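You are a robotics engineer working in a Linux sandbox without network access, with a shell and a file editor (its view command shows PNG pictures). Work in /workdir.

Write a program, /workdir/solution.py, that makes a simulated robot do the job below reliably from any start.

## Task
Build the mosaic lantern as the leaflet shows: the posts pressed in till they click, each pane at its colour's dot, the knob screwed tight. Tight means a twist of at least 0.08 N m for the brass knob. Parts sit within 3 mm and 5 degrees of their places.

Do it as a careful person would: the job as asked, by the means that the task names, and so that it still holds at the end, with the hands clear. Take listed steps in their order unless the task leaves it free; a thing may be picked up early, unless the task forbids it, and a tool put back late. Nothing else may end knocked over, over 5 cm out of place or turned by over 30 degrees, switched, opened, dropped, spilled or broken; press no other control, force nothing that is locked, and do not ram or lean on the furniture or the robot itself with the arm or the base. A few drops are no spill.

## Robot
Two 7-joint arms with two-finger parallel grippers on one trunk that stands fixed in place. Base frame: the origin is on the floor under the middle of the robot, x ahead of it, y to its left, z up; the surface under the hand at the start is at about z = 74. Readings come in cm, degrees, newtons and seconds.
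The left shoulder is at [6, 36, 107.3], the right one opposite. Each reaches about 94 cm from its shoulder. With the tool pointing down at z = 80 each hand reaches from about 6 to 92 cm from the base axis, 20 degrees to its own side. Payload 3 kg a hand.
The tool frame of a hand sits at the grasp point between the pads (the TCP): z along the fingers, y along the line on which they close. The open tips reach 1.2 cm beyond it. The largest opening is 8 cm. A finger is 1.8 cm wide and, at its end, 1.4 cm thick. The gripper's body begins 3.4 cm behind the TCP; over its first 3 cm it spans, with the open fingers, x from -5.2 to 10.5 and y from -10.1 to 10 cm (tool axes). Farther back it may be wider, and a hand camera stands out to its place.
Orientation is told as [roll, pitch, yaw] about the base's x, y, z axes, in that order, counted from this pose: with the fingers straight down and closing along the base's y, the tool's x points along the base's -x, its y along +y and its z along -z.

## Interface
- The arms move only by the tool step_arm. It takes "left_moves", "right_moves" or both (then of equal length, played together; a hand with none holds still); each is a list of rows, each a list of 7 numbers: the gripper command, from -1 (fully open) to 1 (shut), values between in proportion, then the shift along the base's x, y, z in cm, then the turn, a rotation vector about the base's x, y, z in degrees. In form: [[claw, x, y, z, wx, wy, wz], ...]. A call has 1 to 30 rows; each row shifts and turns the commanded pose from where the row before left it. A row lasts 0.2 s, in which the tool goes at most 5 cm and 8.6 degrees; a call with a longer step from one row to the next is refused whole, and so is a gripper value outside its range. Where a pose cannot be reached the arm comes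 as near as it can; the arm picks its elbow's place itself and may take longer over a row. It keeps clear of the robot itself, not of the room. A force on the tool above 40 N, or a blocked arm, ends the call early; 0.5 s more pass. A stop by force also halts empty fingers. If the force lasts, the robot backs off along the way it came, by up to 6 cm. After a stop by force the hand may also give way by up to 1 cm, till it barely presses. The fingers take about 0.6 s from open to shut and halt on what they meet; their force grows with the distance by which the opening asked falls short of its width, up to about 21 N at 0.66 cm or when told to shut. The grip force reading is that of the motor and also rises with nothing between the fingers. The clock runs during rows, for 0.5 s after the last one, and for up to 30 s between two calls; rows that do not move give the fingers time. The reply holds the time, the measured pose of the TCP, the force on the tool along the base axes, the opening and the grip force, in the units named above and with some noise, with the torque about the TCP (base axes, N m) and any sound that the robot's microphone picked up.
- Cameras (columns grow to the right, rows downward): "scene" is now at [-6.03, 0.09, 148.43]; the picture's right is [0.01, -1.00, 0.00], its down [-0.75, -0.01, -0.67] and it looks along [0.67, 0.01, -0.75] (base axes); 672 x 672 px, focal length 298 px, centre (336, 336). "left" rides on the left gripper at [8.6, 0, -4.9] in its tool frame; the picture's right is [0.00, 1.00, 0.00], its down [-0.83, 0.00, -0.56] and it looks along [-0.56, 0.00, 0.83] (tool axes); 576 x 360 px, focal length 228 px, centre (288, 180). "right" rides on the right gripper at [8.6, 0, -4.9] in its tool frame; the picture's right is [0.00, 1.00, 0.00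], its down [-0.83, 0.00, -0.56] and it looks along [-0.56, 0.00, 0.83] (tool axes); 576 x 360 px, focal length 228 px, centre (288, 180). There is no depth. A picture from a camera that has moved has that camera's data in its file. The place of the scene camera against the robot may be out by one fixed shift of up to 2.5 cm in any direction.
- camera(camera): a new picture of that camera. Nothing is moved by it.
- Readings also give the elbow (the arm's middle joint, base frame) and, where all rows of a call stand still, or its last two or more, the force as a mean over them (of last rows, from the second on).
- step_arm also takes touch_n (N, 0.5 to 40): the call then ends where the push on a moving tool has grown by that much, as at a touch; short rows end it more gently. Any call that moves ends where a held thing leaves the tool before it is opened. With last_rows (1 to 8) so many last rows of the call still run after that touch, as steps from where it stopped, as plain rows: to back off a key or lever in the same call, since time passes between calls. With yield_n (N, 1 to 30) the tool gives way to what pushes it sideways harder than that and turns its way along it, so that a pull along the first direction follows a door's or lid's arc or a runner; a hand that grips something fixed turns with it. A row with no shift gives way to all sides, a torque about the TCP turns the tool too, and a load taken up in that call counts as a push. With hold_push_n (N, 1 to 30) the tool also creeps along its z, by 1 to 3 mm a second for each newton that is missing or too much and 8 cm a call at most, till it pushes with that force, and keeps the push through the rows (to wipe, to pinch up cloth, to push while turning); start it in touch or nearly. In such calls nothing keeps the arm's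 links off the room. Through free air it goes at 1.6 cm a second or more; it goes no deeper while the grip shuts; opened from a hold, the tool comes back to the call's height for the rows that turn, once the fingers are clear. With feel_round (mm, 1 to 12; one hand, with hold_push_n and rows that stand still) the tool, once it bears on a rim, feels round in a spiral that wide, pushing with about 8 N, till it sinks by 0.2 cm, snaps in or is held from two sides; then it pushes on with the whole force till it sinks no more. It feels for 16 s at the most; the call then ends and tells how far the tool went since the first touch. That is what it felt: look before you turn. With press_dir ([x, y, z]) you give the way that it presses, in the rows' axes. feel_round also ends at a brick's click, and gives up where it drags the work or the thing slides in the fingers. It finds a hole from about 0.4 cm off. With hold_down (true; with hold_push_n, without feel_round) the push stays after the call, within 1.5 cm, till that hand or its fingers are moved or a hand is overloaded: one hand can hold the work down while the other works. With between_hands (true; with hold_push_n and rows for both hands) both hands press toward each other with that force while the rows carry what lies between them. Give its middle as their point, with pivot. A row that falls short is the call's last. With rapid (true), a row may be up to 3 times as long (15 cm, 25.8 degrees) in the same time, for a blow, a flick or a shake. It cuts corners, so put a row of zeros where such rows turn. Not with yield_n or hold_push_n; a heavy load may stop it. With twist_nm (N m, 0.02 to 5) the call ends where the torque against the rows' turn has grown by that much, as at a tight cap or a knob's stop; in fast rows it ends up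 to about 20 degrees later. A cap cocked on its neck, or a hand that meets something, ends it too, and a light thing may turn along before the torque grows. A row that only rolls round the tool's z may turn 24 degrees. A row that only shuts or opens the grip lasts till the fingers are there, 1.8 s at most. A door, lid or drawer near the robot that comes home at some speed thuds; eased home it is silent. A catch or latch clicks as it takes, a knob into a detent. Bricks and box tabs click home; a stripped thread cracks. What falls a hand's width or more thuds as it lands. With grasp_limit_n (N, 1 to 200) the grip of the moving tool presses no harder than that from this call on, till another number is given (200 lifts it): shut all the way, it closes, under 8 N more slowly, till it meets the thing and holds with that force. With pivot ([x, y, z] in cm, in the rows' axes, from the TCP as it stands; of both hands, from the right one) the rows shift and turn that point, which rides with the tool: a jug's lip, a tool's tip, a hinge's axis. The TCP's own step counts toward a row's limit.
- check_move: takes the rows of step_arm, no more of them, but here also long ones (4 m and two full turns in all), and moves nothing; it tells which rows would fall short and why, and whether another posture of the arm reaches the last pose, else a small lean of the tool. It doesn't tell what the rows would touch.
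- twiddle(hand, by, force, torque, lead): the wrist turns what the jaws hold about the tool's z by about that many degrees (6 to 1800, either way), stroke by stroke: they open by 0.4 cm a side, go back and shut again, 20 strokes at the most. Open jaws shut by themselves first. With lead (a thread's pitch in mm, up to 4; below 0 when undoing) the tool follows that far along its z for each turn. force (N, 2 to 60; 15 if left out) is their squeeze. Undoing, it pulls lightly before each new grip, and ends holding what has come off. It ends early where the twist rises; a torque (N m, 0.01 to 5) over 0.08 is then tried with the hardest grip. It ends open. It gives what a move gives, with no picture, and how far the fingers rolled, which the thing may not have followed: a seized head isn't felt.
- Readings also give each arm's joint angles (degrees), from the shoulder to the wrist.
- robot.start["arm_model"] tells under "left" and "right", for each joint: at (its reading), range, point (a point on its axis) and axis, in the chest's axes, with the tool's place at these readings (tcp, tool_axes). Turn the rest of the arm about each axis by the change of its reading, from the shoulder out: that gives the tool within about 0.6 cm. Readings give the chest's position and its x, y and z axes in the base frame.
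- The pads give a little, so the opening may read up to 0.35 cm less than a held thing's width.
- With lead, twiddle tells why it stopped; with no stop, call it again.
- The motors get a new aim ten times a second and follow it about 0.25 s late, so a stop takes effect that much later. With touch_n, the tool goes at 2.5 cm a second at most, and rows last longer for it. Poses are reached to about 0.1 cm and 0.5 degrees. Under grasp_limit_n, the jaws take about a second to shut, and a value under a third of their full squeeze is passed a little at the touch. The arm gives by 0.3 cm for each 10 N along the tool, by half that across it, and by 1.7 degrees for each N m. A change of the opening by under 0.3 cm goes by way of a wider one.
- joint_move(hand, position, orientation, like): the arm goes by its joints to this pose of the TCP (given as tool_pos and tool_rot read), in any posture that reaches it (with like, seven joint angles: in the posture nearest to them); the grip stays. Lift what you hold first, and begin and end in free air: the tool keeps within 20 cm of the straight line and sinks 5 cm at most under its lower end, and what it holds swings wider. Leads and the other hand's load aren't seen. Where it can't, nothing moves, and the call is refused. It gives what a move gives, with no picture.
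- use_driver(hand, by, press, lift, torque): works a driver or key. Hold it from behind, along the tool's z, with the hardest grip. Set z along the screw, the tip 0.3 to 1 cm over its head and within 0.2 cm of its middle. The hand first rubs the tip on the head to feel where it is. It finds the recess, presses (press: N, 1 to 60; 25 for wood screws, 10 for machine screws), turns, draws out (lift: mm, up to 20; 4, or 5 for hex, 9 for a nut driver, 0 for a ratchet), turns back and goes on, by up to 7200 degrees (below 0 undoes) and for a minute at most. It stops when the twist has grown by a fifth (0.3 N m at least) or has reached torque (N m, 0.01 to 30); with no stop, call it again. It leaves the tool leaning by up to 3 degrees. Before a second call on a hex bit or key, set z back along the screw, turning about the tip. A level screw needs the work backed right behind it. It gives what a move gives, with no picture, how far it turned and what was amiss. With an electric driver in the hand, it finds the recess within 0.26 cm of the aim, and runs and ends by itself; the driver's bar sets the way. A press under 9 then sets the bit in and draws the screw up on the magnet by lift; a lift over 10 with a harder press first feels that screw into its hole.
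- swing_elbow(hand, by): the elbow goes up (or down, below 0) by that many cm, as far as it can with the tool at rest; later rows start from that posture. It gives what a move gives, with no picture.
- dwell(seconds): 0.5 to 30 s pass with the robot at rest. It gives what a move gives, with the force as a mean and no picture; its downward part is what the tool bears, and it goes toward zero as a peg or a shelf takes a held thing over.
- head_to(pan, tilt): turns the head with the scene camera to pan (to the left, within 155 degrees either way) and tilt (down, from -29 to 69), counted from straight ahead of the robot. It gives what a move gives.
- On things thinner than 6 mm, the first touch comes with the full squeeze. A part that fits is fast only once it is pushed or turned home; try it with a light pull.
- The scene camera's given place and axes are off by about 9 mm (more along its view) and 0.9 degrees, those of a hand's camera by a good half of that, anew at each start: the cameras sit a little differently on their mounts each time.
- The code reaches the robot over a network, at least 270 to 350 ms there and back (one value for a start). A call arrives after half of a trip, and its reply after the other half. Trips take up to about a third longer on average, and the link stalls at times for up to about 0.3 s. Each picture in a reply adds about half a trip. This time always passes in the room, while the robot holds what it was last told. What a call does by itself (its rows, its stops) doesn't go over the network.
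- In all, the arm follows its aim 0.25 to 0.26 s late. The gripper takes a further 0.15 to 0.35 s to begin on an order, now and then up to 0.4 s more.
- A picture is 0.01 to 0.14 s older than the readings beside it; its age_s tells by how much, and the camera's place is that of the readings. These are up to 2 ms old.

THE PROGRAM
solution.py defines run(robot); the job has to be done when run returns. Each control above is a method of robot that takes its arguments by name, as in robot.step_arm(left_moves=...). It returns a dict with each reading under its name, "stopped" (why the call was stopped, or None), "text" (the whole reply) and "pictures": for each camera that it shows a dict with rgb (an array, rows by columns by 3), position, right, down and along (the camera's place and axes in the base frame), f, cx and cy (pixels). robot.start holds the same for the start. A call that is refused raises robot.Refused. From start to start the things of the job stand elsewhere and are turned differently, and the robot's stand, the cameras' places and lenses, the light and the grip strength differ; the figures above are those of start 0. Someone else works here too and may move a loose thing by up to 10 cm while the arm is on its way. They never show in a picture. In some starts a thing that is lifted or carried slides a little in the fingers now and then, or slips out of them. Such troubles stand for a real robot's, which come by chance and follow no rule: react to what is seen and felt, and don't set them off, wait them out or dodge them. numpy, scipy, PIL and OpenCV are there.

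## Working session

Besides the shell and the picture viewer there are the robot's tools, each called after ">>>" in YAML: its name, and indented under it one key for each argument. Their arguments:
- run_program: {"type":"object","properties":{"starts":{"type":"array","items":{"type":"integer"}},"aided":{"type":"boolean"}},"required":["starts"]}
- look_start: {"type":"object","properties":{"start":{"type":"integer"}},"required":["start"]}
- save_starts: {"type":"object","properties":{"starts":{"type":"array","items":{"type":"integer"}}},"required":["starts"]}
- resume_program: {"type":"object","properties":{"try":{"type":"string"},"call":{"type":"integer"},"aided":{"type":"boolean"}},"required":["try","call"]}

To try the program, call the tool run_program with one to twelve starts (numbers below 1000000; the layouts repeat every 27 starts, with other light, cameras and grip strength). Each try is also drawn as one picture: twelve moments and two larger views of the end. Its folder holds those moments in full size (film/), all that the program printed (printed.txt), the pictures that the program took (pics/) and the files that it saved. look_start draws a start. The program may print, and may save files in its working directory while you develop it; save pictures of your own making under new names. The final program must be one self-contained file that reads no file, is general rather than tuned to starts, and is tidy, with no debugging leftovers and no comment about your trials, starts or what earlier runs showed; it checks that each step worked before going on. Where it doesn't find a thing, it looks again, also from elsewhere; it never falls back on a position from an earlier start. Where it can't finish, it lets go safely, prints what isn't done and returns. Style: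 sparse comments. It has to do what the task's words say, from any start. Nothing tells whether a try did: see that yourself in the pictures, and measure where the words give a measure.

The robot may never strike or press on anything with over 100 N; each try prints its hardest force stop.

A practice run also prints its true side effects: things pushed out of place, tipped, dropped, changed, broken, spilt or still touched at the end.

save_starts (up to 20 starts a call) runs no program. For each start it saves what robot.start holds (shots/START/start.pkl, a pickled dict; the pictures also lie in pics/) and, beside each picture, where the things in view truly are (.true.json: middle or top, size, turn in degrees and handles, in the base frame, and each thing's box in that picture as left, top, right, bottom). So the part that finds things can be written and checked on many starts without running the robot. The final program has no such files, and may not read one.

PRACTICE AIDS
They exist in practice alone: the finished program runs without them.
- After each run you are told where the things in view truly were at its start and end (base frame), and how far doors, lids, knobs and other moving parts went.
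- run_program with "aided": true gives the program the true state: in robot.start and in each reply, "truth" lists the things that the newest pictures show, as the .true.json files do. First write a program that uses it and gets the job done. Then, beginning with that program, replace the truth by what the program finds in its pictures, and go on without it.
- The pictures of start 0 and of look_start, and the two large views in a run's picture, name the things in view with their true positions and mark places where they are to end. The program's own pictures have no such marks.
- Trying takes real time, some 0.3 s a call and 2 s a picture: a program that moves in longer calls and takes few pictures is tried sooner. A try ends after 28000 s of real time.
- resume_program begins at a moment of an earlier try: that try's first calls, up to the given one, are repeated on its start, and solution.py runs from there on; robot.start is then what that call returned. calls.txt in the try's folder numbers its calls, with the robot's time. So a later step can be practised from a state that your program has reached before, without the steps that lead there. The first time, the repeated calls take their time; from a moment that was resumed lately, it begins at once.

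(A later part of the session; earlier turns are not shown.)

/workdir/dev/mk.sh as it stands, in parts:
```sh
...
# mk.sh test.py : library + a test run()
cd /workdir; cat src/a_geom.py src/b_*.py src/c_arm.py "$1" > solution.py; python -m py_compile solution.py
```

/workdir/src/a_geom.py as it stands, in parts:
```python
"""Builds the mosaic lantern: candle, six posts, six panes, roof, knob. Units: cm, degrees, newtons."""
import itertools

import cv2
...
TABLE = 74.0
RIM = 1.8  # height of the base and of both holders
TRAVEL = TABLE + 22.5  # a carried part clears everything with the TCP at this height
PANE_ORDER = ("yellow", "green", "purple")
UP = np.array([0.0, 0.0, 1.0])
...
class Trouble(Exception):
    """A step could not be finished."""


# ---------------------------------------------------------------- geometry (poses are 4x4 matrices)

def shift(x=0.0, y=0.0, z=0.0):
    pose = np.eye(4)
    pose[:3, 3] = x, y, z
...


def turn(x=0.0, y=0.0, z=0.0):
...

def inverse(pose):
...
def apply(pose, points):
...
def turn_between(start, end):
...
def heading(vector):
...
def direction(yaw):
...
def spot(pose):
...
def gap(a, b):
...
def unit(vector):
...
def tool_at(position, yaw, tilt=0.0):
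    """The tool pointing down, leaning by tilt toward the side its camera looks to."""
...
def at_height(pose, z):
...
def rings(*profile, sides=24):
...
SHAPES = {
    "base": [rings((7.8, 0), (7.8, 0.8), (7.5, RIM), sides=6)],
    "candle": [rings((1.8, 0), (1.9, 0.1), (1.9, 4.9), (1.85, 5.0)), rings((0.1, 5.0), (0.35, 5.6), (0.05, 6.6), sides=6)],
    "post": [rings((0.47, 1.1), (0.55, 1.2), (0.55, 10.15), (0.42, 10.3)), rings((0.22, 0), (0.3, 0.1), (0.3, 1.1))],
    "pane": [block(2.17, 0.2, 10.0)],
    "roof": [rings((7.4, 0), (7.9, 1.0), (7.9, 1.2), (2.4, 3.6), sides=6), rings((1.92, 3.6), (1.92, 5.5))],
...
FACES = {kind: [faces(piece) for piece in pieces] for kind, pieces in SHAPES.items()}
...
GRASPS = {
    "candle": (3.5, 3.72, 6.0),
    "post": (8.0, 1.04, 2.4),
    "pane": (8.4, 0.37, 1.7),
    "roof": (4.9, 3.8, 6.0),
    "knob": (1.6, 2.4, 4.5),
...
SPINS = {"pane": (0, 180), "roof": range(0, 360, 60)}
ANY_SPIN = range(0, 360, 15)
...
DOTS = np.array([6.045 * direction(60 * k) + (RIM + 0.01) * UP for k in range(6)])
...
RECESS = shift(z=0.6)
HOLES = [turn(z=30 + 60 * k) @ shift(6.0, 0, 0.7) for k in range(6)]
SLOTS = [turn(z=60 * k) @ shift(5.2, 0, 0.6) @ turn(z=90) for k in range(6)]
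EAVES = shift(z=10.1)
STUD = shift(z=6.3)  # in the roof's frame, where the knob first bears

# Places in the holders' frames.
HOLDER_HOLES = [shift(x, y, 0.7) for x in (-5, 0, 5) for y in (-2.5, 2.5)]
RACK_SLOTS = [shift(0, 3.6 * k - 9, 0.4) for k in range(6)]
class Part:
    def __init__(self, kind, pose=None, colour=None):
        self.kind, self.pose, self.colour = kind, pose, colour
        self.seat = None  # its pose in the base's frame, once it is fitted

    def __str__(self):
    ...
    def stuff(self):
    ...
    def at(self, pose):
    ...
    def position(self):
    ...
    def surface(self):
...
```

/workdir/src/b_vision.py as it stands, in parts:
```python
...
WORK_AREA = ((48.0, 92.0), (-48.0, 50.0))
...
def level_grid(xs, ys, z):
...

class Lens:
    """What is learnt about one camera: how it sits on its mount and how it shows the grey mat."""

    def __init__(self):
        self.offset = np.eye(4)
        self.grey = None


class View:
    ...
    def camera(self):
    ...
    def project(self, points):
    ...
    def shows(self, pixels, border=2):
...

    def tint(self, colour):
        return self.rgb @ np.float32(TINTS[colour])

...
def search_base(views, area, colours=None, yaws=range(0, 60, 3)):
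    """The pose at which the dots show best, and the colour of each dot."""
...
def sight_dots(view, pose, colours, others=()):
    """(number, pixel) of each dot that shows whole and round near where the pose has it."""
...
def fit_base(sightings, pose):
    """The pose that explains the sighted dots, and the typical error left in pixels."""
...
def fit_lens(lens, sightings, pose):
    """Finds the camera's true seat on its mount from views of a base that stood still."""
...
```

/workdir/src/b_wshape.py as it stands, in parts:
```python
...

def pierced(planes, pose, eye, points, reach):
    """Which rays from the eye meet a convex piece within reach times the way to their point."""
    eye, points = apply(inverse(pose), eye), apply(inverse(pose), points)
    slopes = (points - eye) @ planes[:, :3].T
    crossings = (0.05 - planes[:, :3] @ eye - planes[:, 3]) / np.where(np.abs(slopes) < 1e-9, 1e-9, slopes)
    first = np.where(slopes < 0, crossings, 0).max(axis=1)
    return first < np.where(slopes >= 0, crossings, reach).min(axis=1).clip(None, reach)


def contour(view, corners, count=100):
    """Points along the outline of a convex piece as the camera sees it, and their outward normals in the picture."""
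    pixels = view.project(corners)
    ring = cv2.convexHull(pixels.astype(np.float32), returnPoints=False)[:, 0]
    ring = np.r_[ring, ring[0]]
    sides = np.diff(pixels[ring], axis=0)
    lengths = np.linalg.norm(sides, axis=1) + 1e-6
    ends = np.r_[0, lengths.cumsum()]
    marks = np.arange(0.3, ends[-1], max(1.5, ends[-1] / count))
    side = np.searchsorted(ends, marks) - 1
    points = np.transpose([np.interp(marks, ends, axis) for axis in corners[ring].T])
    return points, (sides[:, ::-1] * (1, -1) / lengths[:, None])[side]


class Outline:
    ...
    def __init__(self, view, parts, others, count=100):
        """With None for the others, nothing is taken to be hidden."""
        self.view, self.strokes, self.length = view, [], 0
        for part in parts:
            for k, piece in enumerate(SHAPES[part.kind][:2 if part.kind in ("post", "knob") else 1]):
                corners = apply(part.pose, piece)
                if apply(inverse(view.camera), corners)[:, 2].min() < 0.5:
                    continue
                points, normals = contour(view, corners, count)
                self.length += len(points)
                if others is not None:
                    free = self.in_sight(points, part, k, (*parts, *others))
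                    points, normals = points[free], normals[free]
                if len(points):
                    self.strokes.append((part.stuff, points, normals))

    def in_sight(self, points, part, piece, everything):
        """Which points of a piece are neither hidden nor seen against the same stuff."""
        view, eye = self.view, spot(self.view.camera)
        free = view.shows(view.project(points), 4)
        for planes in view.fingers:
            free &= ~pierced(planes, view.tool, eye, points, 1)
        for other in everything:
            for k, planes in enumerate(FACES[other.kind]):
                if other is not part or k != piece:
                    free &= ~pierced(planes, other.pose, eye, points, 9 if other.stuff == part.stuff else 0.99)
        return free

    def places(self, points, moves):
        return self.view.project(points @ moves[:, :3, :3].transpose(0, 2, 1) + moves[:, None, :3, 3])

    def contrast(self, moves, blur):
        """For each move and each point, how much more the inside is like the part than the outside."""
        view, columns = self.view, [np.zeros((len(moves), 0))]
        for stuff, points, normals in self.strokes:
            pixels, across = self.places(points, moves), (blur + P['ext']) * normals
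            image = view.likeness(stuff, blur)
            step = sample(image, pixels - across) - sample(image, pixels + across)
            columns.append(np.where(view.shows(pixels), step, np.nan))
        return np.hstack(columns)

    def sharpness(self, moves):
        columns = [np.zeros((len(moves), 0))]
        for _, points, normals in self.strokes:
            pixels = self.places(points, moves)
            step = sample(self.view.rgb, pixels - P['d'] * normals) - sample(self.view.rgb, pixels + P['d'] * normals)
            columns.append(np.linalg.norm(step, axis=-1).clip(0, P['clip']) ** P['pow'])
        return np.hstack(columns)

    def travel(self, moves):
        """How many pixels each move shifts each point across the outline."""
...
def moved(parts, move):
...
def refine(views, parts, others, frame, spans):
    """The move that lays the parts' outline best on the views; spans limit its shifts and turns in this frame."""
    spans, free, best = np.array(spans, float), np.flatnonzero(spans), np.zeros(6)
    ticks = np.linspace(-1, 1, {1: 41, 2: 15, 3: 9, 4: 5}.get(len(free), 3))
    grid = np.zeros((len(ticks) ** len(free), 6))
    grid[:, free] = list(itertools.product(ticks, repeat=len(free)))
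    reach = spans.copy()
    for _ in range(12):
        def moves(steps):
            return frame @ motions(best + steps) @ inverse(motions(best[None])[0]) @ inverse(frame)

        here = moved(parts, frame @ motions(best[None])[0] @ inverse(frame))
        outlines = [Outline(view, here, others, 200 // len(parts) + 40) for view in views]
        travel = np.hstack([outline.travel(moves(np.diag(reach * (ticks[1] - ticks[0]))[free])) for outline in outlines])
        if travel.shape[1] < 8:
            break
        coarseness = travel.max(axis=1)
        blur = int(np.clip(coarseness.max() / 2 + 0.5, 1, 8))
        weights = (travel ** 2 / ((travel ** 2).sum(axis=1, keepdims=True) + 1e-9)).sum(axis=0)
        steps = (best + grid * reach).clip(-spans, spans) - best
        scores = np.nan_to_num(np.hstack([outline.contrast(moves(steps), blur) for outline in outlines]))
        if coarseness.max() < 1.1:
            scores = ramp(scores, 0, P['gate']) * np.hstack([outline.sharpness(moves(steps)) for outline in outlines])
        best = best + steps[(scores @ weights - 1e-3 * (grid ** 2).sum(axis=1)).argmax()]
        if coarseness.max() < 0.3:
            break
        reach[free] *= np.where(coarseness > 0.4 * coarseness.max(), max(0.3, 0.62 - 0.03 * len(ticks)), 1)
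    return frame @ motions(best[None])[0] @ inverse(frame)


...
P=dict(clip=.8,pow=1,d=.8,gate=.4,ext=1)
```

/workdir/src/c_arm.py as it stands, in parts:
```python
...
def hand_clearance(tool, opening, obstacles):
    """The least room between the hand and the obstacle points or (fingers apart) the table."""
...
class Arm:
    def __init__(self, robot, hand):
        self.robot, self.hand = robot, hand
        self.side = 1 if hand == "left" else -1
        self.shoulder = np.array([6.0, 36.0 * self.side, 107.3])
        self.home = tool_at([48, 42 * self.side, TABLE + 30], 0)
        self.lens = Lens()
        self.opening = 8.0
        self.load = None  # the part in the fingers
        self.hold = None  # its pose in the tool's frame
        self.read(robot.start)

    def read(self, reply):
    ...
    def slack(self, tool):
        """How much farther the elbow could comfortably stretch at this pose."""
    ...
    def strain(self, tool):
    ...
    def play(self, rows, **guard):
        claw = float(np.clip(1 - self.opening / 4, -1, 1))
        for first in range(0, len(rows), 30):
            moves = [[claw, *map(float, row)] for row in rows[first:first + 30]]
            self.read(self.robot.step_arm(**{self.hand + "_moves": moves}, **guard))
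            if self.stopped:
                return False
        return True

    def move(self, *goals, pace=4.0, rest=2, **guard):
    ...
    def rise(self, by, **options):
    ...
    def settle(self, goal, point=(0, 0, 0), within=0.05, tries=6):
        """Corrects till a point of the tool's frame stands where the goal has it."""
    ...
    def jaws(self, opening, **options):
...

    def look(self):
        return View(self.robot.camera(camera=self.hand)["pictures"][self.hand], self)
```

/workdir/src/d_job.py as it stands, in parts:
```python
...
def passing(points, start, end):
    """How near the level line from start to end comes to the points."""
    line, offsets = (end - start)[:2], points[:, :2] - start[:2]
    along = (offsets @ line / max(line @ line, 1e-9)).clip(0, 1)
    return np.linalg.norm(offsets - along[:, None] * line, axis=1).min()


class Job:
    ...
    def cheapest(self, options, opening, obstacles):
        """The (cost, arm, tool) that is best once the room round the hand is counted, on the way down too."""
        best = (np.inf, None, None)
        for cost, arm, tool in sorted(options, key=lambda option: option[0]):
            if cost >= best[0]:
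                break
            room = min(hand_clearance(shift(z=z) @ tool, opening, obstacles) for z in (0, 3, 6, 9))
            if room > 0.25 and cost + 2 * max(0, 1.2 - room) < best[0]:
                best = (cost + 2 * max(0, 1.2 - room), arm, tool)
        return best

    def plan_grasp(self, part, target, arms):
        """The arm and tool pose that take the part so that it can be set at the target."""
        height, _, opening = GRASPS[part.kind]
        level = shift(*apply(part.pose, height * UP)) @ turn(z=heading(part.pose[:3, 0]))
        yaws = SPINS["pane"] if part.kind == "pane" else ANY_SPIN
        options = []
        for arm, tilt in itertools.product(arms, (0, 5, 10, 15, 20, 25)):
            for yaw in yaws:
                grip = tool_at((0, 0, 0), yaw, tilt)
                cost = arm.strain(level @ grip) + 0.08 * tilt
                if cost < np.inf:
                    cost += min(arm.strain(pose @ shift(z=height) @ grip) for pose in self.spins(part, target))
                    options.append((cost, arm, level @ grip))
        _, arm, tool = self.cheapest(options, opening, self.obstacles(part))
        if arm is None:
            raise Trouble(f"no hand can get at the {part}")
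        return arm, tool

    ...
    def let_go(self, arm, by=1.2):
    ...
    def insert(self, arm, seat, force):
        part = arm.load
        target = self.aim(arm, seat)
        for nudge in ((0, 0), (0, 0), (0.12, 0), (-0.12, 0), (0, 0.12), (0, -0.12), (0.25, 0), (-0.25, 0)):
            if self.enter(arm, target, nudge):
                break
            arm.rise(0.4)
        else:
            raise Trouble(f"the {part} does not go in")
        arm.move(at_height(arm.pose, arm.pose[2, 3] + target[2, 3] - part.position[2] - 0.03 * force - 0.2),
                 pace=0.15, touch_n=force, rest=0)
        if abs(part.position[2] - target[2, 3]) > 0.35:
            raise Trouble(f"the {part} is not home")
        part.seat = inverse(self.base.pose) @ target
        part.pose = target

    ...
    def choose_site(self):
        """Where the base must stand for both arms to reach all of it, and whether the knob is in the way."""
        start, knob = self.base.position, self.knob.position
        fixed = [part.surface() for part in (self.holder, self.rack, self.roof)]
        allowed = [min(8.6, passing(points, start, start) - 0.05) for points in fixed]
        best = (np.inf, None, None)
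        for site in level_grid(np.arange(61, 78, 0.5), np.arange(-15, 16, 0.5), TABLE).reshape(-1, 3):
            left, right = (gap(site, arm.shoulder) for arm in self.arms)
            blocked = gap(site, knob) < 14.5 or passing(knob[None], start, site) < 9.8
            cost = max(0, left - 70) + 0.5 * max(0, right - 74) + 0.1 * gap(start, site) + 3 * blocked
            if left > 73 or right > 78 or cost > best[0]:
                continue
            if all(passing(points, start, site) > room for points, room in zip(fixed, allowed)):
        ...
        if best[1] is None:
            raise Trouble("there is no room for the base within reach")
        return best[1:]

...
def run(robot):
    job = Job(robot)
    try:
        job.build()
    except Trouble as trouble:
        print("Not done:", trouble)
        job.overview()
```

```bash
cd /workdir && cp -r src /tmp/src_truth && python - <<'E'
p='src/b_wshape.py'; s=open(p).read()
s=s[:s.index("P=dict(")]
s=s.replace(".clip(0, P['clip']) ** P['pow']",".clip(0, 0.7)").replace("P['d']","0.8").replace("P['gate']","0.6").replace("P['ext']","1.3")
s=s.replace('[:2 if part.kind in ("post", "knob") else 1]','[:2 if part.kind == "knob" else 1]')
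a=s.index("def pierced"); b=s.index("def contour"); pierced=s[a:b]; s=s[:a]+s[b:]
a=s.index("    def in_sight"); b=s.index("    def places"); s=s[:a]+s[b:]
s=s.replace("""                    free = self.in_sight(points, part, k, (*parts, *others))
""","""                    free = view.sees(points, (*parts, *others), part, k)
""")
open(p,'w').write(s)
p='src/b_vision.py'; s=open(p).read()
s=s.replace("class Lens:",pierced+"class Lens:")
s=s.replace('''    def tint(self, colour):''','''    def sees(self, points, parts, owner=None, piece=None):
        """Which points (of a piece of the owner) are neither hidden nor seen against the owner's stuff."""
        eye, free = spot(self.camera), self.shows(self.project(points), 4)
        for planes in self.fingers:
            free &= ~pierced(planes, self.tool, eye, points, 1)
        for part in parts:
            for k, planes in enumerate(FACES[part.kind]):
                if part is not owner or k != piece:
                    free &= ~pierced(planes, part.pose, eye, points, 9 if owner and part.stuff == owner.stuff else 0.99)
        return free

    def imagined(self, tool):
        """The geometry of a view from another pose of the same hand."""
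        view = copy.copy(self)
        view.tool, view.mount = tool, tool @ inverse(self.tool) @ self.mount
        return view

    def tint(self, colour):''')
open(p,'w').write(s)
p='src/a_geom.py'; s=open(p).read()
s=s.replace("import itertools\n","import copy\nimport itertools\n")
s=s.replace("TRAVEL = TABLE + 22.5","TRAVEL = TABLE + 23.5")
s=s.replace('''    """A step could not be finished."""
''','''    """A step could not be finished."""


class Dropped(Trouble):
    """A part has slipped out of the fingers."""
''')
s=s.replace('''        self.seat = None  # its pose in the base's frame, once it is fitted
''','''        self.carrier = None  # the holder or the base, while it sits in one
''')
s=s.replace("EAVES = shift(z=10.1)","EAVES = shift(z=10.15)")
s=s.replace("STUD = shift(z=6.3)  # in the roof's frame, where the knob first bears\n","\n# Places of the knob in the roof's frame: where it first bears, and screwed down.\nSTUD, CAP = shift(z=6.25), shift(z=5.7)\n")
open(p,'w').write(s)
p='src/c_arm.py'; s=open(p).read()
s=s.replace('''        self.hold = None  # its pose in the tool's frame
''','''        self.hold = None  # its pose in the tool's frame
        self.view = None  # the latest picture
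''')
s=s.replace('''            if self.stopped:
                return False
        return True
''','''            if self.load and ("left the tool" in (self.stopped or "") or self.width < GRASPS[self.load.kind][1] - 0.25):
                part, self.load = self.load, None
                raise Dropped(f"the {part} slipped out of the fingers", part)
            if self.stopped:
                return False
        return True
''')
s=s.replace('''    def look(self):
        return View(self.robot.camera(camera=self.hand)["pictures"][self.hand], self)
''','''    def let_go(self, by=1.2):
        self.load = None
        self.jaws(self.width + by)

    def ease_off(self, opening, wide):
        """Lets a pane come to rest between barely parted fingers before they leave it."""
        self.load, self.opening = None, wide
        rows = [[1 - opening / 4] + [0] * 6] * 5 + [[1 - wide / 4] + [0] * 6] + [[1 - wide / 4, 0, 0, 1, 0, 0, 0]] * 3
        self.read(self.robot.step_arm(**{self.hand + "_moves": rows}))

    def look(self):
        self.view = View(self.robot.camera(camera=self.hand)["pictures"][self.hand], self)
        return self.view
''')
open(p,'w').write(s)
E
cat > src/d_1scene.py <<'E'


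# ---------------------------------------------------------------- what is where

# How far a close look may correct a loose part (shifts and turns in its own frame), and the match it must reach.
LEEWAY = {
    "base": ((1.0, 1.0, 0, 0, 0, 5), 0.35),
    "holder": ((1.5, 1.5, 0, 0, 0, 6), 0.35),
    "rack": ((1.2, 1.2, 0, 0, 0, 4), 0.3),
    "post": ((0.2, 0.2, 0, 0, 0, 0), 0.3),
    "pane": ((0.2, 0.2, 0, 5.5, 0, 0), 0.3),
    "candle": ((2.5, 2.5, 0, 0, 0, 0), 0.45),
    "roof": ((2.0, 2.0, 0, 0, 0, 8), 0.5),
    "knob": ((2.0, 2.0, 0, 0, 0, 0), 0.3),
}
SEARCH_YAWS = {"holder": range(0, 180, 10), "rack": range(0, 180, 6), "roof": range(0, 60, 10)}


def levelled(pose):
    return shift(*spot(pose)) @ turn(z=heading(pose[:3, 0]))


def lean(pose):
    return np.degrees(np.arccos(np.clip(pose[2, 2], -1, 1)))


class Scene:
    def __init__(self):
        self.base, self.holder, self.rack = Part("base"), Part("holder"), Part("rack")
        self.candle, self.roof, self.knob = Part("candle"), Part("roof"), Part("knob")
        self.posts = [Part("post") for _ in HOLES]
        self.panes = [Part("pane") for _ in SLOTS]
        self.parts = [self.base, self.holder, self.rack, self.roof, self.candle, self.knob, *self.posts, *self.panes]
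        self.colours = None  # of the dots

    def others(self, *left_out):
        return [part for part in self.parts if part.pose is not None and part not in left_out]

    def obstacles(self, *left_out):
        return np.concatenate([part.surface() for part in self.others(*left_out)])

    def group(self, part):
        return [part] + [other for other in self.parts if other.carrier is part]

    def move(self, part, move):
        for member in self.group(part):
            member.pose = move @ member.pose

    def put(self, part, pose):
        self.move(part, pose @ inverse(part.pose))

    def fitted(self, part):
        return part.carrier is self.base

    def search(self, part, views):
        """Looks for a standing part, with what it carries, all over the work area."""
        members = self.group(part)
        yaws = SEARCH_YAWS.get(part.kind, [0])
        if part.pose is None:
            group = [part.at(np.eye(4))]
            group += [Part("post", hole) for hole in HOLDER_HOLES if part is self.holder]
            group += [Part("pane", slot) for slot in RACK_SLOTS if part is self.rack]
        else:
            group = moved(members, inverse(levelled(part.pose)) if part.upright else inverse(part.pose))
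            if part in (self.base, self.holder, self.rack):
                yaws = heading(part.pose[:3, 0]) + np.arange(-18, 19, 6)
        quality, pose = search(views, group, self.others(*members), yaws)
        if quality < LEEWAY[part.kind][1]:
            return False
        for member, model in zip(members + {"holder": self.posts, "rack": self.panes}.get(part.kind, []), group):
            member.pose, member.carrier = pose @ model.pose, None if member is part else part
        return True

    def sort_panes(self, views):
        """Gives each pane in the rack its colour and its lean."""
        trials = []
        for pane in self.panes:
            trials.append({})
            for colour in PANE_ORDER:
                trial, others = Part("pane", pane.pose, colour), self.others(pane)
                trial.pose = refine(views, [trial], others, pane.pose, (0, 0, 0, 5, 0, 0)) @ pane.pose
                trials[-1][colour] = (match(views, [trial], others), trial.pose)
        order = max(itertools.permutations(PANE_ORDER * 2),
                    key=lambda colours: sum(trial[colour][0] for trial, colour in zip(trials, colours)))
        for pane, trial, colour in zip(self.panes, trials, order):
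            pane.colour, pane.pose = colour, trial[colour][1]

    def see(self, part, views, spans=None):
        """Corrects a part's pose from close by; False if it is not there."""
        if part.carrier in (self.holder, self.rack) and not self.see(part.carrier, views):
            return False
        group, others = self.group(part), self.others(*self.group(part))
        move = refine(views, group, others, part.pose @ shift(z=0.7), spans or LEEWAY[part.kind][0])
        if match(views, moved(group, move), others) < LEEWAY[part.kind][1]:
            return False
        self.move(part, move)
        return True

    def dots_near(self, view, radius):
        x, y, _ = self.base.position
        yaws = heading(self.base.pose[:3, 0]) + np.arange(-9, 10, 3)
        pose = search_base([view], ((x - radius, x + radius), (y - radius, y + radius)), self.colours, yaws)[0]
        return pose, sight_dots(view, pose, self.colours, self.others(self.base))

    def see_dots(self, view):
        """Measures the base by its dots; False if too few show."""
        pose, seen = self.base.pose, sight_dots(view, self.base.pose, self.colours, self.others(self.base))
        if len(seen) < 2:
            pose, seen = self.dots_near(view, 1.5)
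        if len(seen) < 2:
            return False
        pose, error = fit_base([(view, seen)], pose)
        if error < 0.6:
            self.put(self.base, pose)
        return error < 0.6

    def see_held(self, arm, view):
        """Measures how the load sits in the fingers, where it may have slid down."""
        part, frame = arm.load, levelled(view.tool)
        others = self.others(part) + [Part("grip", view.tool)] * (part.kind in ("post", "pane"))
        if part.kind == "roof":
            move = refine([view], [part], others, frame, (0.5, 0.3, 1.2, 0, 0, 3))
        else:
            spare = SHAPES[part.kind][0][:, 2].max() - (view.tool[2, 3] - part.position[2]) + 1.2
            lowered = shift(z=0.4 - spare / 2)
            move = refine([view], moved([part], lowered), others, frame, (0, 0.25, spare / 2 + 0.1, 0, 0, 0)) @ lowered
            if abs(move[2, 3]) < 0.4:
                move = refine([view], [part], others, frame, (0 if part.kind == "post" else 0.3, 0.25, 0, 0, 0, 0))
        if match([view], moved([part], move), others) < 0.25:
            return False
        part.pose = move @ part.pose
        arm.hold = inverse(arm.pose) @ part.pose
        return True
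E
cat > src/d_2job.py <<'E'


# ---------------------------------------------------------------- the job

# How far above its seat a part first meets the rim of what takes it.
ENTRY = {"candle": 1.2, "post": 1.1, "pane": 1.2, "roof": 0.9}
# Pairs of (x, y to the hand's own side, height, yaw to the middle) from which the hands look over the table.
LOOKOUTS = ((58, 19, 30, 0), (63, 27, 33, 35), (53, 15, 26, -15))
NUDGES = ((0, 0), (0, 0.12), (0, -0.12), (0.17, 0), (-0.17, 0))


def passing(points, start, end):
    """How near the level line from start to end comes to the points."""
    line, offsets = (end - start)[:2], points[:, :2] - start[:2]
    along = (offsets @ line / max(line @ line, 1e-9)).clip(0, 1)
    return np.linalg.norm(offsets - along[:, None] * line, axis=1).min()


class Job(Scene):
    def __init__(self, robot):
        super().__init__()
        self.robot = robot
        self.left, self.right = self.arms = Arm(robot, "left"), Arm(robot, "right")

    def other(self, arm):
        return self.right if arm is self.left else self.left

    def use(self, arm):
        """Takes the other arm out of this one's way."""
        idle = self.other(arm)
        if gap(spot(idle.pose), spot(idle.home)) > 3:
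            idle.travel(idle.home)
        return arm

    # ------------------------------------------------------------ looking

    def overview(self, lookout):
        x, y, height, yaw = lookout
        views = []
        for arm in sorted(self.arms, key=lambda a: a.side * a.pose[1, 3]):
            if not arm.load:
                arm.move(at_height(arm.pose, max(arm.pose[2, 3], TRAVEL)), rest=0)
                arm.opening = 8.0
            arm.travel(tool_at([x, y * arm.side, TABLE + height], -yaw * arm.side))
            views.append(arm.look())
        return views

    def survey(self):
        """Finds the base, checks both cameras on its dots and then finds the rest."""
        for lookout in LOOKOUTS:
            views = self.overview(lookout)
            self.base.pose, self.colours = search_base(views, WORK_AREA)
            if all(self.calibrate(arm) for arm in (self.right, self.left)):
                break
        else:
            raise Trouble("the base could not be found")
        for part in (self.holder, self.rack, self.roof, self.candle, self.knob):
            if not self.search(part, views):
                views = views + self.find(part)
        self.sort_panes(views)

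    def calibrate(self, arm):
        centre, sightings = self.base.position, []
        outward = unit((centre - self.use(arm).shoulder) * (1, 1, 0))
        arm.lens.offset = np.eye(4)
        for roll, tilt, height, back in ((65, 0, 15, 0), (0, 0, 14.5, 1), (0, 22, 22, 14), (-55, 0, 21, 2),
                                         (-110, 0, 15, 0)):
            yaw = heading(outward) + arm.side * roll
            tool = tool_at(centre + height * UP - back * direction(yaw), yaw, tilt)
            while arm.slack(tool) < 1:
                tool = shift(*-0.5 * outward) @ tool
            arm.travel(tool)
            view = arm.look()
            sightings.append((view, self.dots_near(view, 2.5)[1]))
        sightings = [(view, seen) for view, seen in sightings if len(seen) > 2]
        if len(sightings) < 4:
            return False
        self.base.pose, error = fit_lens(arm.lens, sightings, self.base.pose)
        return error < 0.4

    def find(self, part):
        """Looks the table over, from more and more places, for a part that is not where it was thought to be."""
        views = []
        for lookout in LOOKOUTS:
            views += self.overview(lookout)
            if self.search(part.carrier or part, views):
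                return views
        raise Trouble(f"the {part} cannot be found")

    def viewpoints(self, arm, tool):
        """Poses turned like this one, best first, that show the base's dots and the load's foot against the mat."""
        rims = apply(self.base.pose, (DOTS[:, None] + rings((0.5, 0), sides=4)).reshape(-1, 3))
        standing, ranked = self.others(self.base, arm.load), []
        for back, aside in itertools.product((-6, -2, 2, 6, 10), (-12, -8, -4, 0, 4, 8, 12)):
            pose = tool.copy()
            pose[:3, 3] = self.base.position + back * tool[:3, 0] - 20 * tool[:3, 2] + aside * tool[:3, 1]
            pose = at_height(pose, TRAVEL + 0.5)
            if arm.strain(pose) == np.inf or self.other(arm).side * pose[1, 3] > 18:
                continue
            view, load = arm.view.imagined(pose), [arm.load.at(pose @ arm.hold)] if arm.load else []
            merit = min(4, view.sees(rims, standing + load).reshape(6, 4).all(axis=1).sum())
            merit -= 3 * (merit < 2) + 0.06 * gap(spot(pose), spot(tool)) + 0.3 * arm.strain(pose)
            if load and arm.load.kind != "roof":
                eye = spot(view.camera)
                rays = apply(load[0].pose, rings((1.0, 1), (1.0, -1.5), (1.0, -3.5), sides=4)) - eye
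                behind = eye + rays * (TABLE - eye[2]) / rays[:, 2:]
                merit += 3 * np.mean(view.sees(behind, standing) & (np.abs(behind[:, 0] - 70) < 16))
            ranked.append((merit, pose))
        return [pose for _, pose in sorted(ranked, key=lambda item: -item[0])]

    def inspect(self, arm, tool):
        """Measures the base and, if the hand holds something, how that sits in the fingers."""
        for _ in range(2):
            for pose in self.viewpoints(arm, tool)[:5:2]:
                arm.travel(pose)
                view = arm.look()
                if (not arm.load or self.see_held(arm, view)) and self.see_dots(view):
                    return
            self.find(self.base)
            self.use(arm)
        raise Trouble("the base cannot be measured")

    # ------------------------------------------------------------ choosing how to hold

    def spins(self, part, pose):
        return [pose @ turn(z=spin) for spin in SPINS.get(part.kind, ANY_SPIN)]

    def cheapest(self, options, opening, obstacles):
        """The (cost, arm, tool) that is best once the room round the hand is counted, on the way down too."""
        best = (np.inf, None, None)
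        for cost, arm, tool in sorted(options, key=lambda option: option[0]):
            if cost >= best[0]:
                break
            room = min(hand_clearance(shift(z=z) @ tool, opening, obstacles) for z in (0, 3, 6, 9))
            if room > 0.25 and cost + 2 * max(0, 1.2 - room) < best[0]:
                best = (cost + 2 * max(0, 1.2 - room), arm, tool)
        return best

    def plan_grasp(self, part, target, arms):
        """The arm and tool pose that take the standing part so that it can be set at the target."""
        height, _, opening = GRASPS[part.kind]
        place = levelled(part.pose) @ shift(z=height)
        options = []
        for arm, tilt in itertools.product(arms, (0, 5, 10, 15, 20, 25)):
            for yaw in SPINS["pane"] if part.kind == "pane" else ANY_SPIN:
                grip = tool_at((0, 0, 0), yaw, tilt)
                cost = arm.strain(place @ grip) + 0.08 * tilt
                if cost < np.inf:
                    cost += min(arm.strain(pose @ shift(z=height) @ grip) for pose in self.spins(part, target))
                    options.append((cost, arm, place @ grip))
        _, arm, tool = self.cheapest(options, opening, self.obstacles(part))
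        if arm is None:
            raise Trouble(f"no hand can get at the {part}")
        return arm, tool

    def plan_release(self, arm, target):
        """The tool pose that best sets the load at the target, or at a pose that looks the same."""
        tools = [pose @ inverse(arm.hold) for pose in self.spins(arm.load, target)]
        options = [(arm.strain(tool) + 0.002 * np.linalg.norm(turn_between(arm.pose, tool)), arm, tool)
                   for tool in tools]
        tool = self.cheapest(options, arm.width + 1.2, self.obstacles(arm.load))[2]
        if tool is None:
            raise Trouble(f"the {arm.load} cannot be brought to its place")
        return tool

    # ------------------------------------------------------------ taking and putting

    def reach_for(self, part, target, arms):
        """Brings open fingers round a standing part, after a close look at it."""
        height, _, opening = GRASPS[part.kind]
        top = SHAPES[part.kind][0][:, 2].max()
        for _ in range(6):
            arm, tool = self.plan_grasp(part, target, arms)
            self.use(arm).travel(at_height(tool, TRAVEL), rest=0)
            arm.opening = opening
            arm.move(shift(z=top - height + 5) @ tool, pace=3)
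            expected = part.position
            if not self.see(part, [arm.look()]):
                self.find(part)
            elif gap(expected, part.position) < 1.5:
                tool = self.plan_grasp(part, target, [arm])[1]
                leaning = apply(part.pose, top * UP) - part.position - top * UP
                arm.move(shift(*leaning + (top - height + 1.8) * UP) @ tool, rest=0)
                if arm.move(tool, pace=0.5, touch_n=8, rest=1) and arm.settle(tool, within=0.08, tries=3):
                    return arm
        raise Trouble(f"the fingers cannot be brought round the {part}")

    def take(self, part, target, arms):
        _, width, opening = GRASPS[part.kind]
        for _ in range(3):
            arm = self.reach_for(part, target, arms)
            arm.jaws(0.0)
            if abs(arm.width - width) < 0.3:
                arm.hold = inverse(arm.pose) @ levelled(part.pose)
                arm.hold[1, 3] = 0
                arm.load, part.carrier = part, None
                arm.rise(2.5, pace=0.8, rest=0)
                return arm
            arm.jaws(opening)
        raise Trouble(f"the {part} cannot be gripped")

    def height_over(self, arm, tool):
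        return arm.pose[2, 3] - tool[2, 3]

    def enter(self, arm, tool):
        """Lowers the load's foot past the rim; False if it bears on something first."""
        entry, foot = ENTRY[arm.load.kind], spot(arm.hold)
        if self.height_over(arm, tool) > entry + 3:
            over = shift(z=11.3 if arm.load.kind == "pane" else entry + 4) @ tool
            arm.move(at_height(tool, arm.pose[2, 3]), over, pace=3, rest=1)
            arm.settle(over, foot, within=0.12, tries=2)
        near = shift(z=entry + 0.4) @ tool
        if not (arm.move(near, pace=0.5, touch_n=6, rest=1) and arm.settle(near, foot)):
            return False
        arm.rise(-1.0, pace=0.12, touch_n=4, rest=0)
        return self.height_over(arm, tool) < entry - 0.4

    def insert(self, arm, seat, force):
        """Sets the load into its seat in the base and presses it home."""
        part = arm.load
        for _ in range(4):
            self.inspect(arm, self.plan_release(arm, self.base.pose @ seat))
            tool = self.plan_release(arm, self.base.pose @ seat)
            for nudge in NUDGES:
                if self.enter(arm, shift(*tool[:3, :2] @ nudge * (1, 1, 0)) @ tool):
                    break
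                if self.height_over(arm, tool) > ENTRY[part.kind] + 0.5:
                    break
                arm.rise(0.5)
            if self.height_over(arm, tool) < ENTRY[part.kind] - 0.4:
                arm.rise(-self.height_over(arm, tool) - 0.03 * force - 0.4, pace=0.15, touch_n=force, rest=0)
                if self.height_over(arm, tool) < 0.45:
                    return tool
            arm.rise(2, pace=0.8, rest=0)
        raise Trouble(f"the {part} does not go in")

    def fitted_at(self, part, pose):
        part.pose, part.carrier = pose, self.base

    def set_down(self, arm, place):
        tool = self.plan_release(arm, shift(*place))
        arm.travel(shift(z=3.5) @ tool)
        arm.move(shift(z=-0.4) @ tool, pace=0.3, touch_n=4)
        arm.load.pose = levelled(at_height(arm.load.pose, TABLE))
        arm.let_go()

    # ------------------------------------------------------------ the steps

    def choose_site(self):
        """Where the base must stand for both arms to reach all of it, and whether the knob is in the way."""
        start, knob = self.base.position, self.knob.position
        fixed = [part.surface() for part in (self.holder, self.rack, self.roof)]
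        allowed = [min(8.6, passing(points, start, start) - 0.05) for points in fixed]
        best = (np.inf, None, None)
        for site in level_grid(np.arange(61, 78, 0.5), np.arange(-15, 16, 0.5), TABLE).reshape(-1, 3):
            left, right = (gap(site, arm.shoulder) for arm in self.arms)
            blocked = gap(site, knob) < 14.5 or passing(knob[None], start, site) < 9.8
            cost = max(0, left - 70) + 0.5 * max(0, right - 74) + 0.1 * gap(start, site) + 3 * blocked
            if left > 73 or right > 78 or cost > best[0]:
                continue
            if all(passing(points, start, site) > room for points, room in zip(fixed, allowed)):
                cost += sum(0.5 * max(0, 10 - passing(points, site, site)) for points in fixed)
                best = min(best, (cost, site, blocked), key=lambda option: option[0])
        if best[1] is None:
            raise Trouble("there is no room for the base within reach")
        return best[1:]

    def set_aside(self, part, site):
        obstacles = self.obstacles(part)
        places = [place for place in level_grid(np.arange(57.0, 75), np.arange(-28.0, 28), TABLE).reshape(-1, 3)
                  if gap(place, site) > 16 and passing(place[None], self.base.position, site) > 11]
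        place = min(places, key=lambda p: gap(p, part.position) + 3 * max(0, 7 - passing(obstacles, p, p)))
        self.set_down(self.take(part, shift(*place), self.arms), place)

    def fit_candle(self):
        """Sets the candle in, and draws the base by it to where both arms reach."""
        site, blocked = self.choose_site()
        if blocked:
            self.set_aside(self.knob, site)
        arm = self.take(self.candle, self.base.pose @ RECESS, self.arms)
        self.insert(arm, RECESS, 4)
        pull = (site - self.base.position) * (1, 1, 0)
        arm.move(shift(*pull + 0.1 * UP) @ arm.pose, pace=0.5, touch_n=20)
        self.move(self.base, shift(*(self.candle.position - self.base.position) * (1, 1, 0)))
        arm.let_go()
        self.fitted_at(self.candle, self.base.pose @ RECESS)
        self.inspect(arm, arm.pose)
        if not self.see(self.candle, [arm.view], (0.2, 0.2, 0, 0, 0, 0)):
            raise Trouble("the candle does not stand in its recess")

    def fit_post(self, hole):
        post = min((p for p in self.posts if not self.fitted(p)), key=lambda p: gap(p.position, self.left.shoulder))
        arm = self.take(post, self.base.pose @ hole, [self.left])
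        self.insert(arm, hole, 14)
        if "snap" not in arm.text:
            arm.rise(-1.0, pace=0.15, touch_n=22, rest=0)
        if "snap" not in arm.text:
            raise Trouble("a post does not click")
        arm.let_go()
        self.fitted_at(post, self.base.pose @ hole)

    def fit_pane(self, k):
        pane = next(p for p in self.panes if not self.fitted(p) and p.colour == self.colours[k])
        arm = self.take(pane, self.base.pose @ SLOTS[k], [self.left])
        tool = self.insert(arm, SLOTS[k], 5)
        tool = tool @ shift(y=arm.hold[1, 3])
        arm.settle(at_height(tool, arm.pose[2, 3]), within=0.06, tries=3)
        arm.ease_off(0.7, 1.7)
        self.fitted_at(pane, self.base.pose @ SLOTS[k])
        self.straighten(arm, [pane])

    def straighten(self, arm, panes):
        """A pane can tip over to one side of its slot; the fingers stand it up again."""
        for _ in range(8):
            arm.move(at_height(arm.pose, TABLE + 19))
            view = arm.look()
            for pane in panes:
                pane.pose = min((self.base.pose @ slot for slot in SLOTS), key=lambda p: gap(spot(p), pane.position))
                if not self.see(pane, [view], (0, 0, 0, 5.5, 0, 0)):
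                    raise Trouble(f"a {pane} does not stand in its slot")
            pane = max(panes, key=lambda p: lean(p.pose))
            if lean(pane.pose) < 1.6:
                return
            self.reach_for(pane, levelled(pane.pose), [arm]).ease_off(0.65, 1.7)
        raise Trouble(f"a {pane} keeps leaning")

    def fit_roof(self):
        self.straighten(self.left, self.panes)
        for _ in range(3):
            arm = self.take(self.roof, self.base.pose @ EAVES, [self.right])
            tool = self.insert(arm, EAVES, 6)
            arm.let_go()
            self.fitted_at(self.roof, tool @ arm.hold)
            arm.rise(7)
            if self.see(self.roof, [arm.look()], (0.5, 0.5, 1.0, 3, 3, 3)):
                error = inverse(tool @ arm.hold) @ self.roof.pose
                if np.linalg.norm(spot(error)) < 0.3 and lean(error) < 2:
                    return
        raise Trouble("the roof does not sit on the posts")

    def fit_knob(self):
        arm = self.take(self.knob, self.roof.pose @ STUD, [self.right])
        arm.travel(shift(z=6) @ self.plan_release(arm, self.roof.pose @ STUD))
        view = arm.look()
        if not (self.see_held(arm, view) and self.see(self.roof, [view], (1.0, 1.0, 0, 0, 0, 3))):
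            raise Trouble("the roof's stud cannot be measured")
        tool = self.plan_release(arm, levelled(self.roof.pose) @ STUD)
        arm.move(shift(z=0.8) @ tool, pace=0.5, touch_n=6)
        arm.settle(shift(z=0.8) @ tool, spot(arm.hold))
        arm.rise(-1.3, pace=0.12, touch_n=4)
        arm.load = None
        for _ in range(5):
            arm.read(self.robot.twiddle(hand=arm.hand, by=1440, force=15, torque=0.14, lead=1.0))
            if "torque" in (arm.stopped or ""):
                break
        tight = "torque" in (arm.stopped or "")
        arm.opening = 5
        arm.rise(4, pace=1)
        self.fitted_at(self.knob, levelled(self.roof.pose) @ CAP)
        if not (tight and self.see(self.knob, [arm.look()], (0, 0, 0.8, 0, 0, 0))):
            raise Trouble("the knob is not tight")

    def build(self):
        self.survey()
        self.fit_candle()
        for hole in sorted(HOLES, key=lambda h: -gap(spot(self.base.pose @ h), self.left.shoulder)):
            self.fit_post(hole)
        for colour in PANE_ORDER:
            for k in range(6):
                if self.colours[k] == colour:
                    self.fit_pane(k)
        self.fit_roof()
        self.fit_knob()


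def run(robot):
    job = Job(robot)
    try:
        job.build()
    except Trouble as trouble:
        print("Not done:", trouble.args[0])
    job.overview(LOOKOUTS[0])
E
rm src/d_job.py src/y_truth.py
cat > src/z_debug.py <<'E'

# ======== dev only: logging
import pickle as _pk, sys as _sys
_LOG=open('log.txt','w'); _N=[0,0]; _JOB=[None]
_print=print
def print(*a,**k):
    _print(*a,**k); _print(*a,**k,file=_LOG,flush=True)
def dbg(*a): _print(*a,file=_LOG,flush=True)
def _who(d=2):
    f=_sys._getframe(d); n=[]
    while f and len(n)<12:
        if f.f_code.co_name not in('run','_run','build','<module>','move','rise','play','_w','<genexpr>','<listcomp>','_read','read','<lambda>'): n.append(f.f_code.co_name)
        if f.f_code.co_name in('build','run'): break
        f=f.f_back
    return '<'.join(n[:4])
_read0=Arm.read
def _read(self,reply):
    _read0(self,reply); self.reply=reply
    extra=[l for l in reply['text'].split('\n') if not l.startswith(('t:','left_','right_','chest','head','left joints','right joints','stops so far'))]
    s=' '.join(extra).replace('; the commanded pose now lies on the row\'s line, as far along as the tool got','').replace('the force on the tool changed by as much as was asked','TOUCH')
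    h=self.hand
    dbg(f"{reply['t']:.1f} {h[0]} {_who()} p{reply[h+'_tool_pos']} r{reply[h+'_tool_rot']} F{reply[h+'_wrist_force']} w{self.width} j4 {reply[h+'_joint angles'][3]} j7 {reply[h+'_joint angles'][6]} {s}")
    if reply['stopped'] and 'as much as was asked' not in reply['stopped'] and 'torque asked' not in reply['stopped']: _print('!!STOP',reply['t'],_who(),reply['stopped'][:150])
Arm.read=_read
def _now(): return max(a.reply['t'] for a in _JOB[0].arms)
def _look(self):
    r=self.robot.camera(camera=self.hand); pic=r['pictures'][self.hand]; v=self.view=View(pic,self); v.truth=r.get('truth'); _N[0]+=1; v.n=_N[0]
    tag=_sys._getframe(1).f_code.co_name; job=_JOB[0]
    meta={k:x for k,x in pic.items() if k!='rgb'}
    _pk.dump(dict(png=cv2.imencode('.png',pic['rgb'])[1],pic=meta,hand=self.hand,pose=self.pose,width=self.width,truth=v.truth,offset=self.lens.offset,grey=self.lens.grey,
        t=_now(),who=_who(1),hold=self.hold if self.load else None,load=job.parts.index(self.load) if self.load else None,colours=job.colours,
        lenses={a.hand:(a.lens.offset,a.lens.grey) for a in job.arms},
        parts=[(p.kind,p.colour,p.pose,job.parts.index(p.carrier) if p.carrier else None) for p in job.parts]),open(f'v{_N[0]:03d}_{tag}.pkl','wb'))
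    dbg('   PIC',_N[0],tag)
    return v
Arm.look=_look
_init0=Job.__init__
def _init(self,robot): _JOB[0]=self; _init0(self,robot)
Job.__init__=_init
def _wrap(cls,name,show):
    f=getattr(cls,name)
    def _w(self,*a,**k):
        before={p:p.pose for p in self.parts}; r=f(self,*a,**k); show(self,r,before,*a); return r
    setattr(cls,name,_w)
def _name(part): return {'base':'lantern base','candle':'pillar candle','roof':'lantern roof','knob':'brass knob','post':'brass post','holder':'post holder','rack':'pane holder'}.get(part.kind) or f'{part.colour} mosaic pane'
def _err(part,view):
    ts=[t for t in view.truth or [] if t['name']==_name(part)]
    if not ts or part.pose is None: return ''
    t=min(ts,key=lambda t:np.linalg.norm(t['centre']-part.middle))
    return f"ERR {((apply(part.pose,[0,0,t['size'][2]/2])-t['centre'])@levelled(view.tool)[:3,:3]).round(2)} tilt {lean(part.pose):.1f}/{t['tilt']}"
_match0=match; _Q=[0]
def match(*a): _Q[0]=_match0(*a); return _Q[0]
def _d(p,b): return (p.position-spot(b[p])).round(2) if b[p] is not None and p.pose is not None else ''
def _see(s,r,b,part,views,*a):
    (dbg if r else print)('   see',_now(),part,r,f'q{_Q[0]:.2f}',_d(part,b),f'lean {lean(part.pose):.1f}',_err(part,views[-1]))
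_wrap(Scene,'see',_see)
def _held(s,r,b,arm,view):
    d=_d(arm.load,b); (dbg if r and abs(d[2])<.4 else print)('   held',_now(),arm.load,r,f'q{_Q[0]:.2f}',(d@levelled(view.tool)[:3,:3]).round(2),_err(arm.load,view))
_wrap(Scene,'see_held',_held)
_wrap(Scene,'search',lambda s,r,b,part,views:(dbg if r and b[part] is None else print)('   search',_now(),part,r,part.pose is not None and part.position.round(1),_err(part,views[-1])))
_wrap(Scene,'see_dots',lambda s,r,b,v:(dbg if r else print)('   dots',_now(),r,s.base.position.round(3),round(heading(s.base.pose[:3,0]),2),_err(s.base,v)))
_wrap(Job,'calibrate',lambda s,r,b,arm:(dbg if r else print)('   cal',r,arm.hand,spot(arm.lens.offset).round(3),turn_between(np.eye(4),arm.lens.offset).round(2),s.base.position.round(3),round(heading(s.base.pose[:3,0]),2)))
_wrap(Job,'enter',lambda s,r,b,arm,tool:(dbg if r else print)('   enter',_now(),arm.load,r,(spot(arm.pose)-spot(tool)).round(2)))
E
cat > build.sh <<'E'
#!/bin/bash
# usage: build.sh [final|debug]
cd /workdir
cat src/a_geom.py src/b_*.py src/c_arm.py src/d_*.py > solution.py
[ "$1" != final ] && cat src/z_debug.py >> solution.py
[ -n "$2" ] && cat "$2" >> solution.py
python -m py_compile solution.py && wc -l solution.py
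E
./build.sh debug; python -m pyflakes solution.py 2>&1 | head
```

```text
1254 solution.py
python3.13: No module named pyflakes
```

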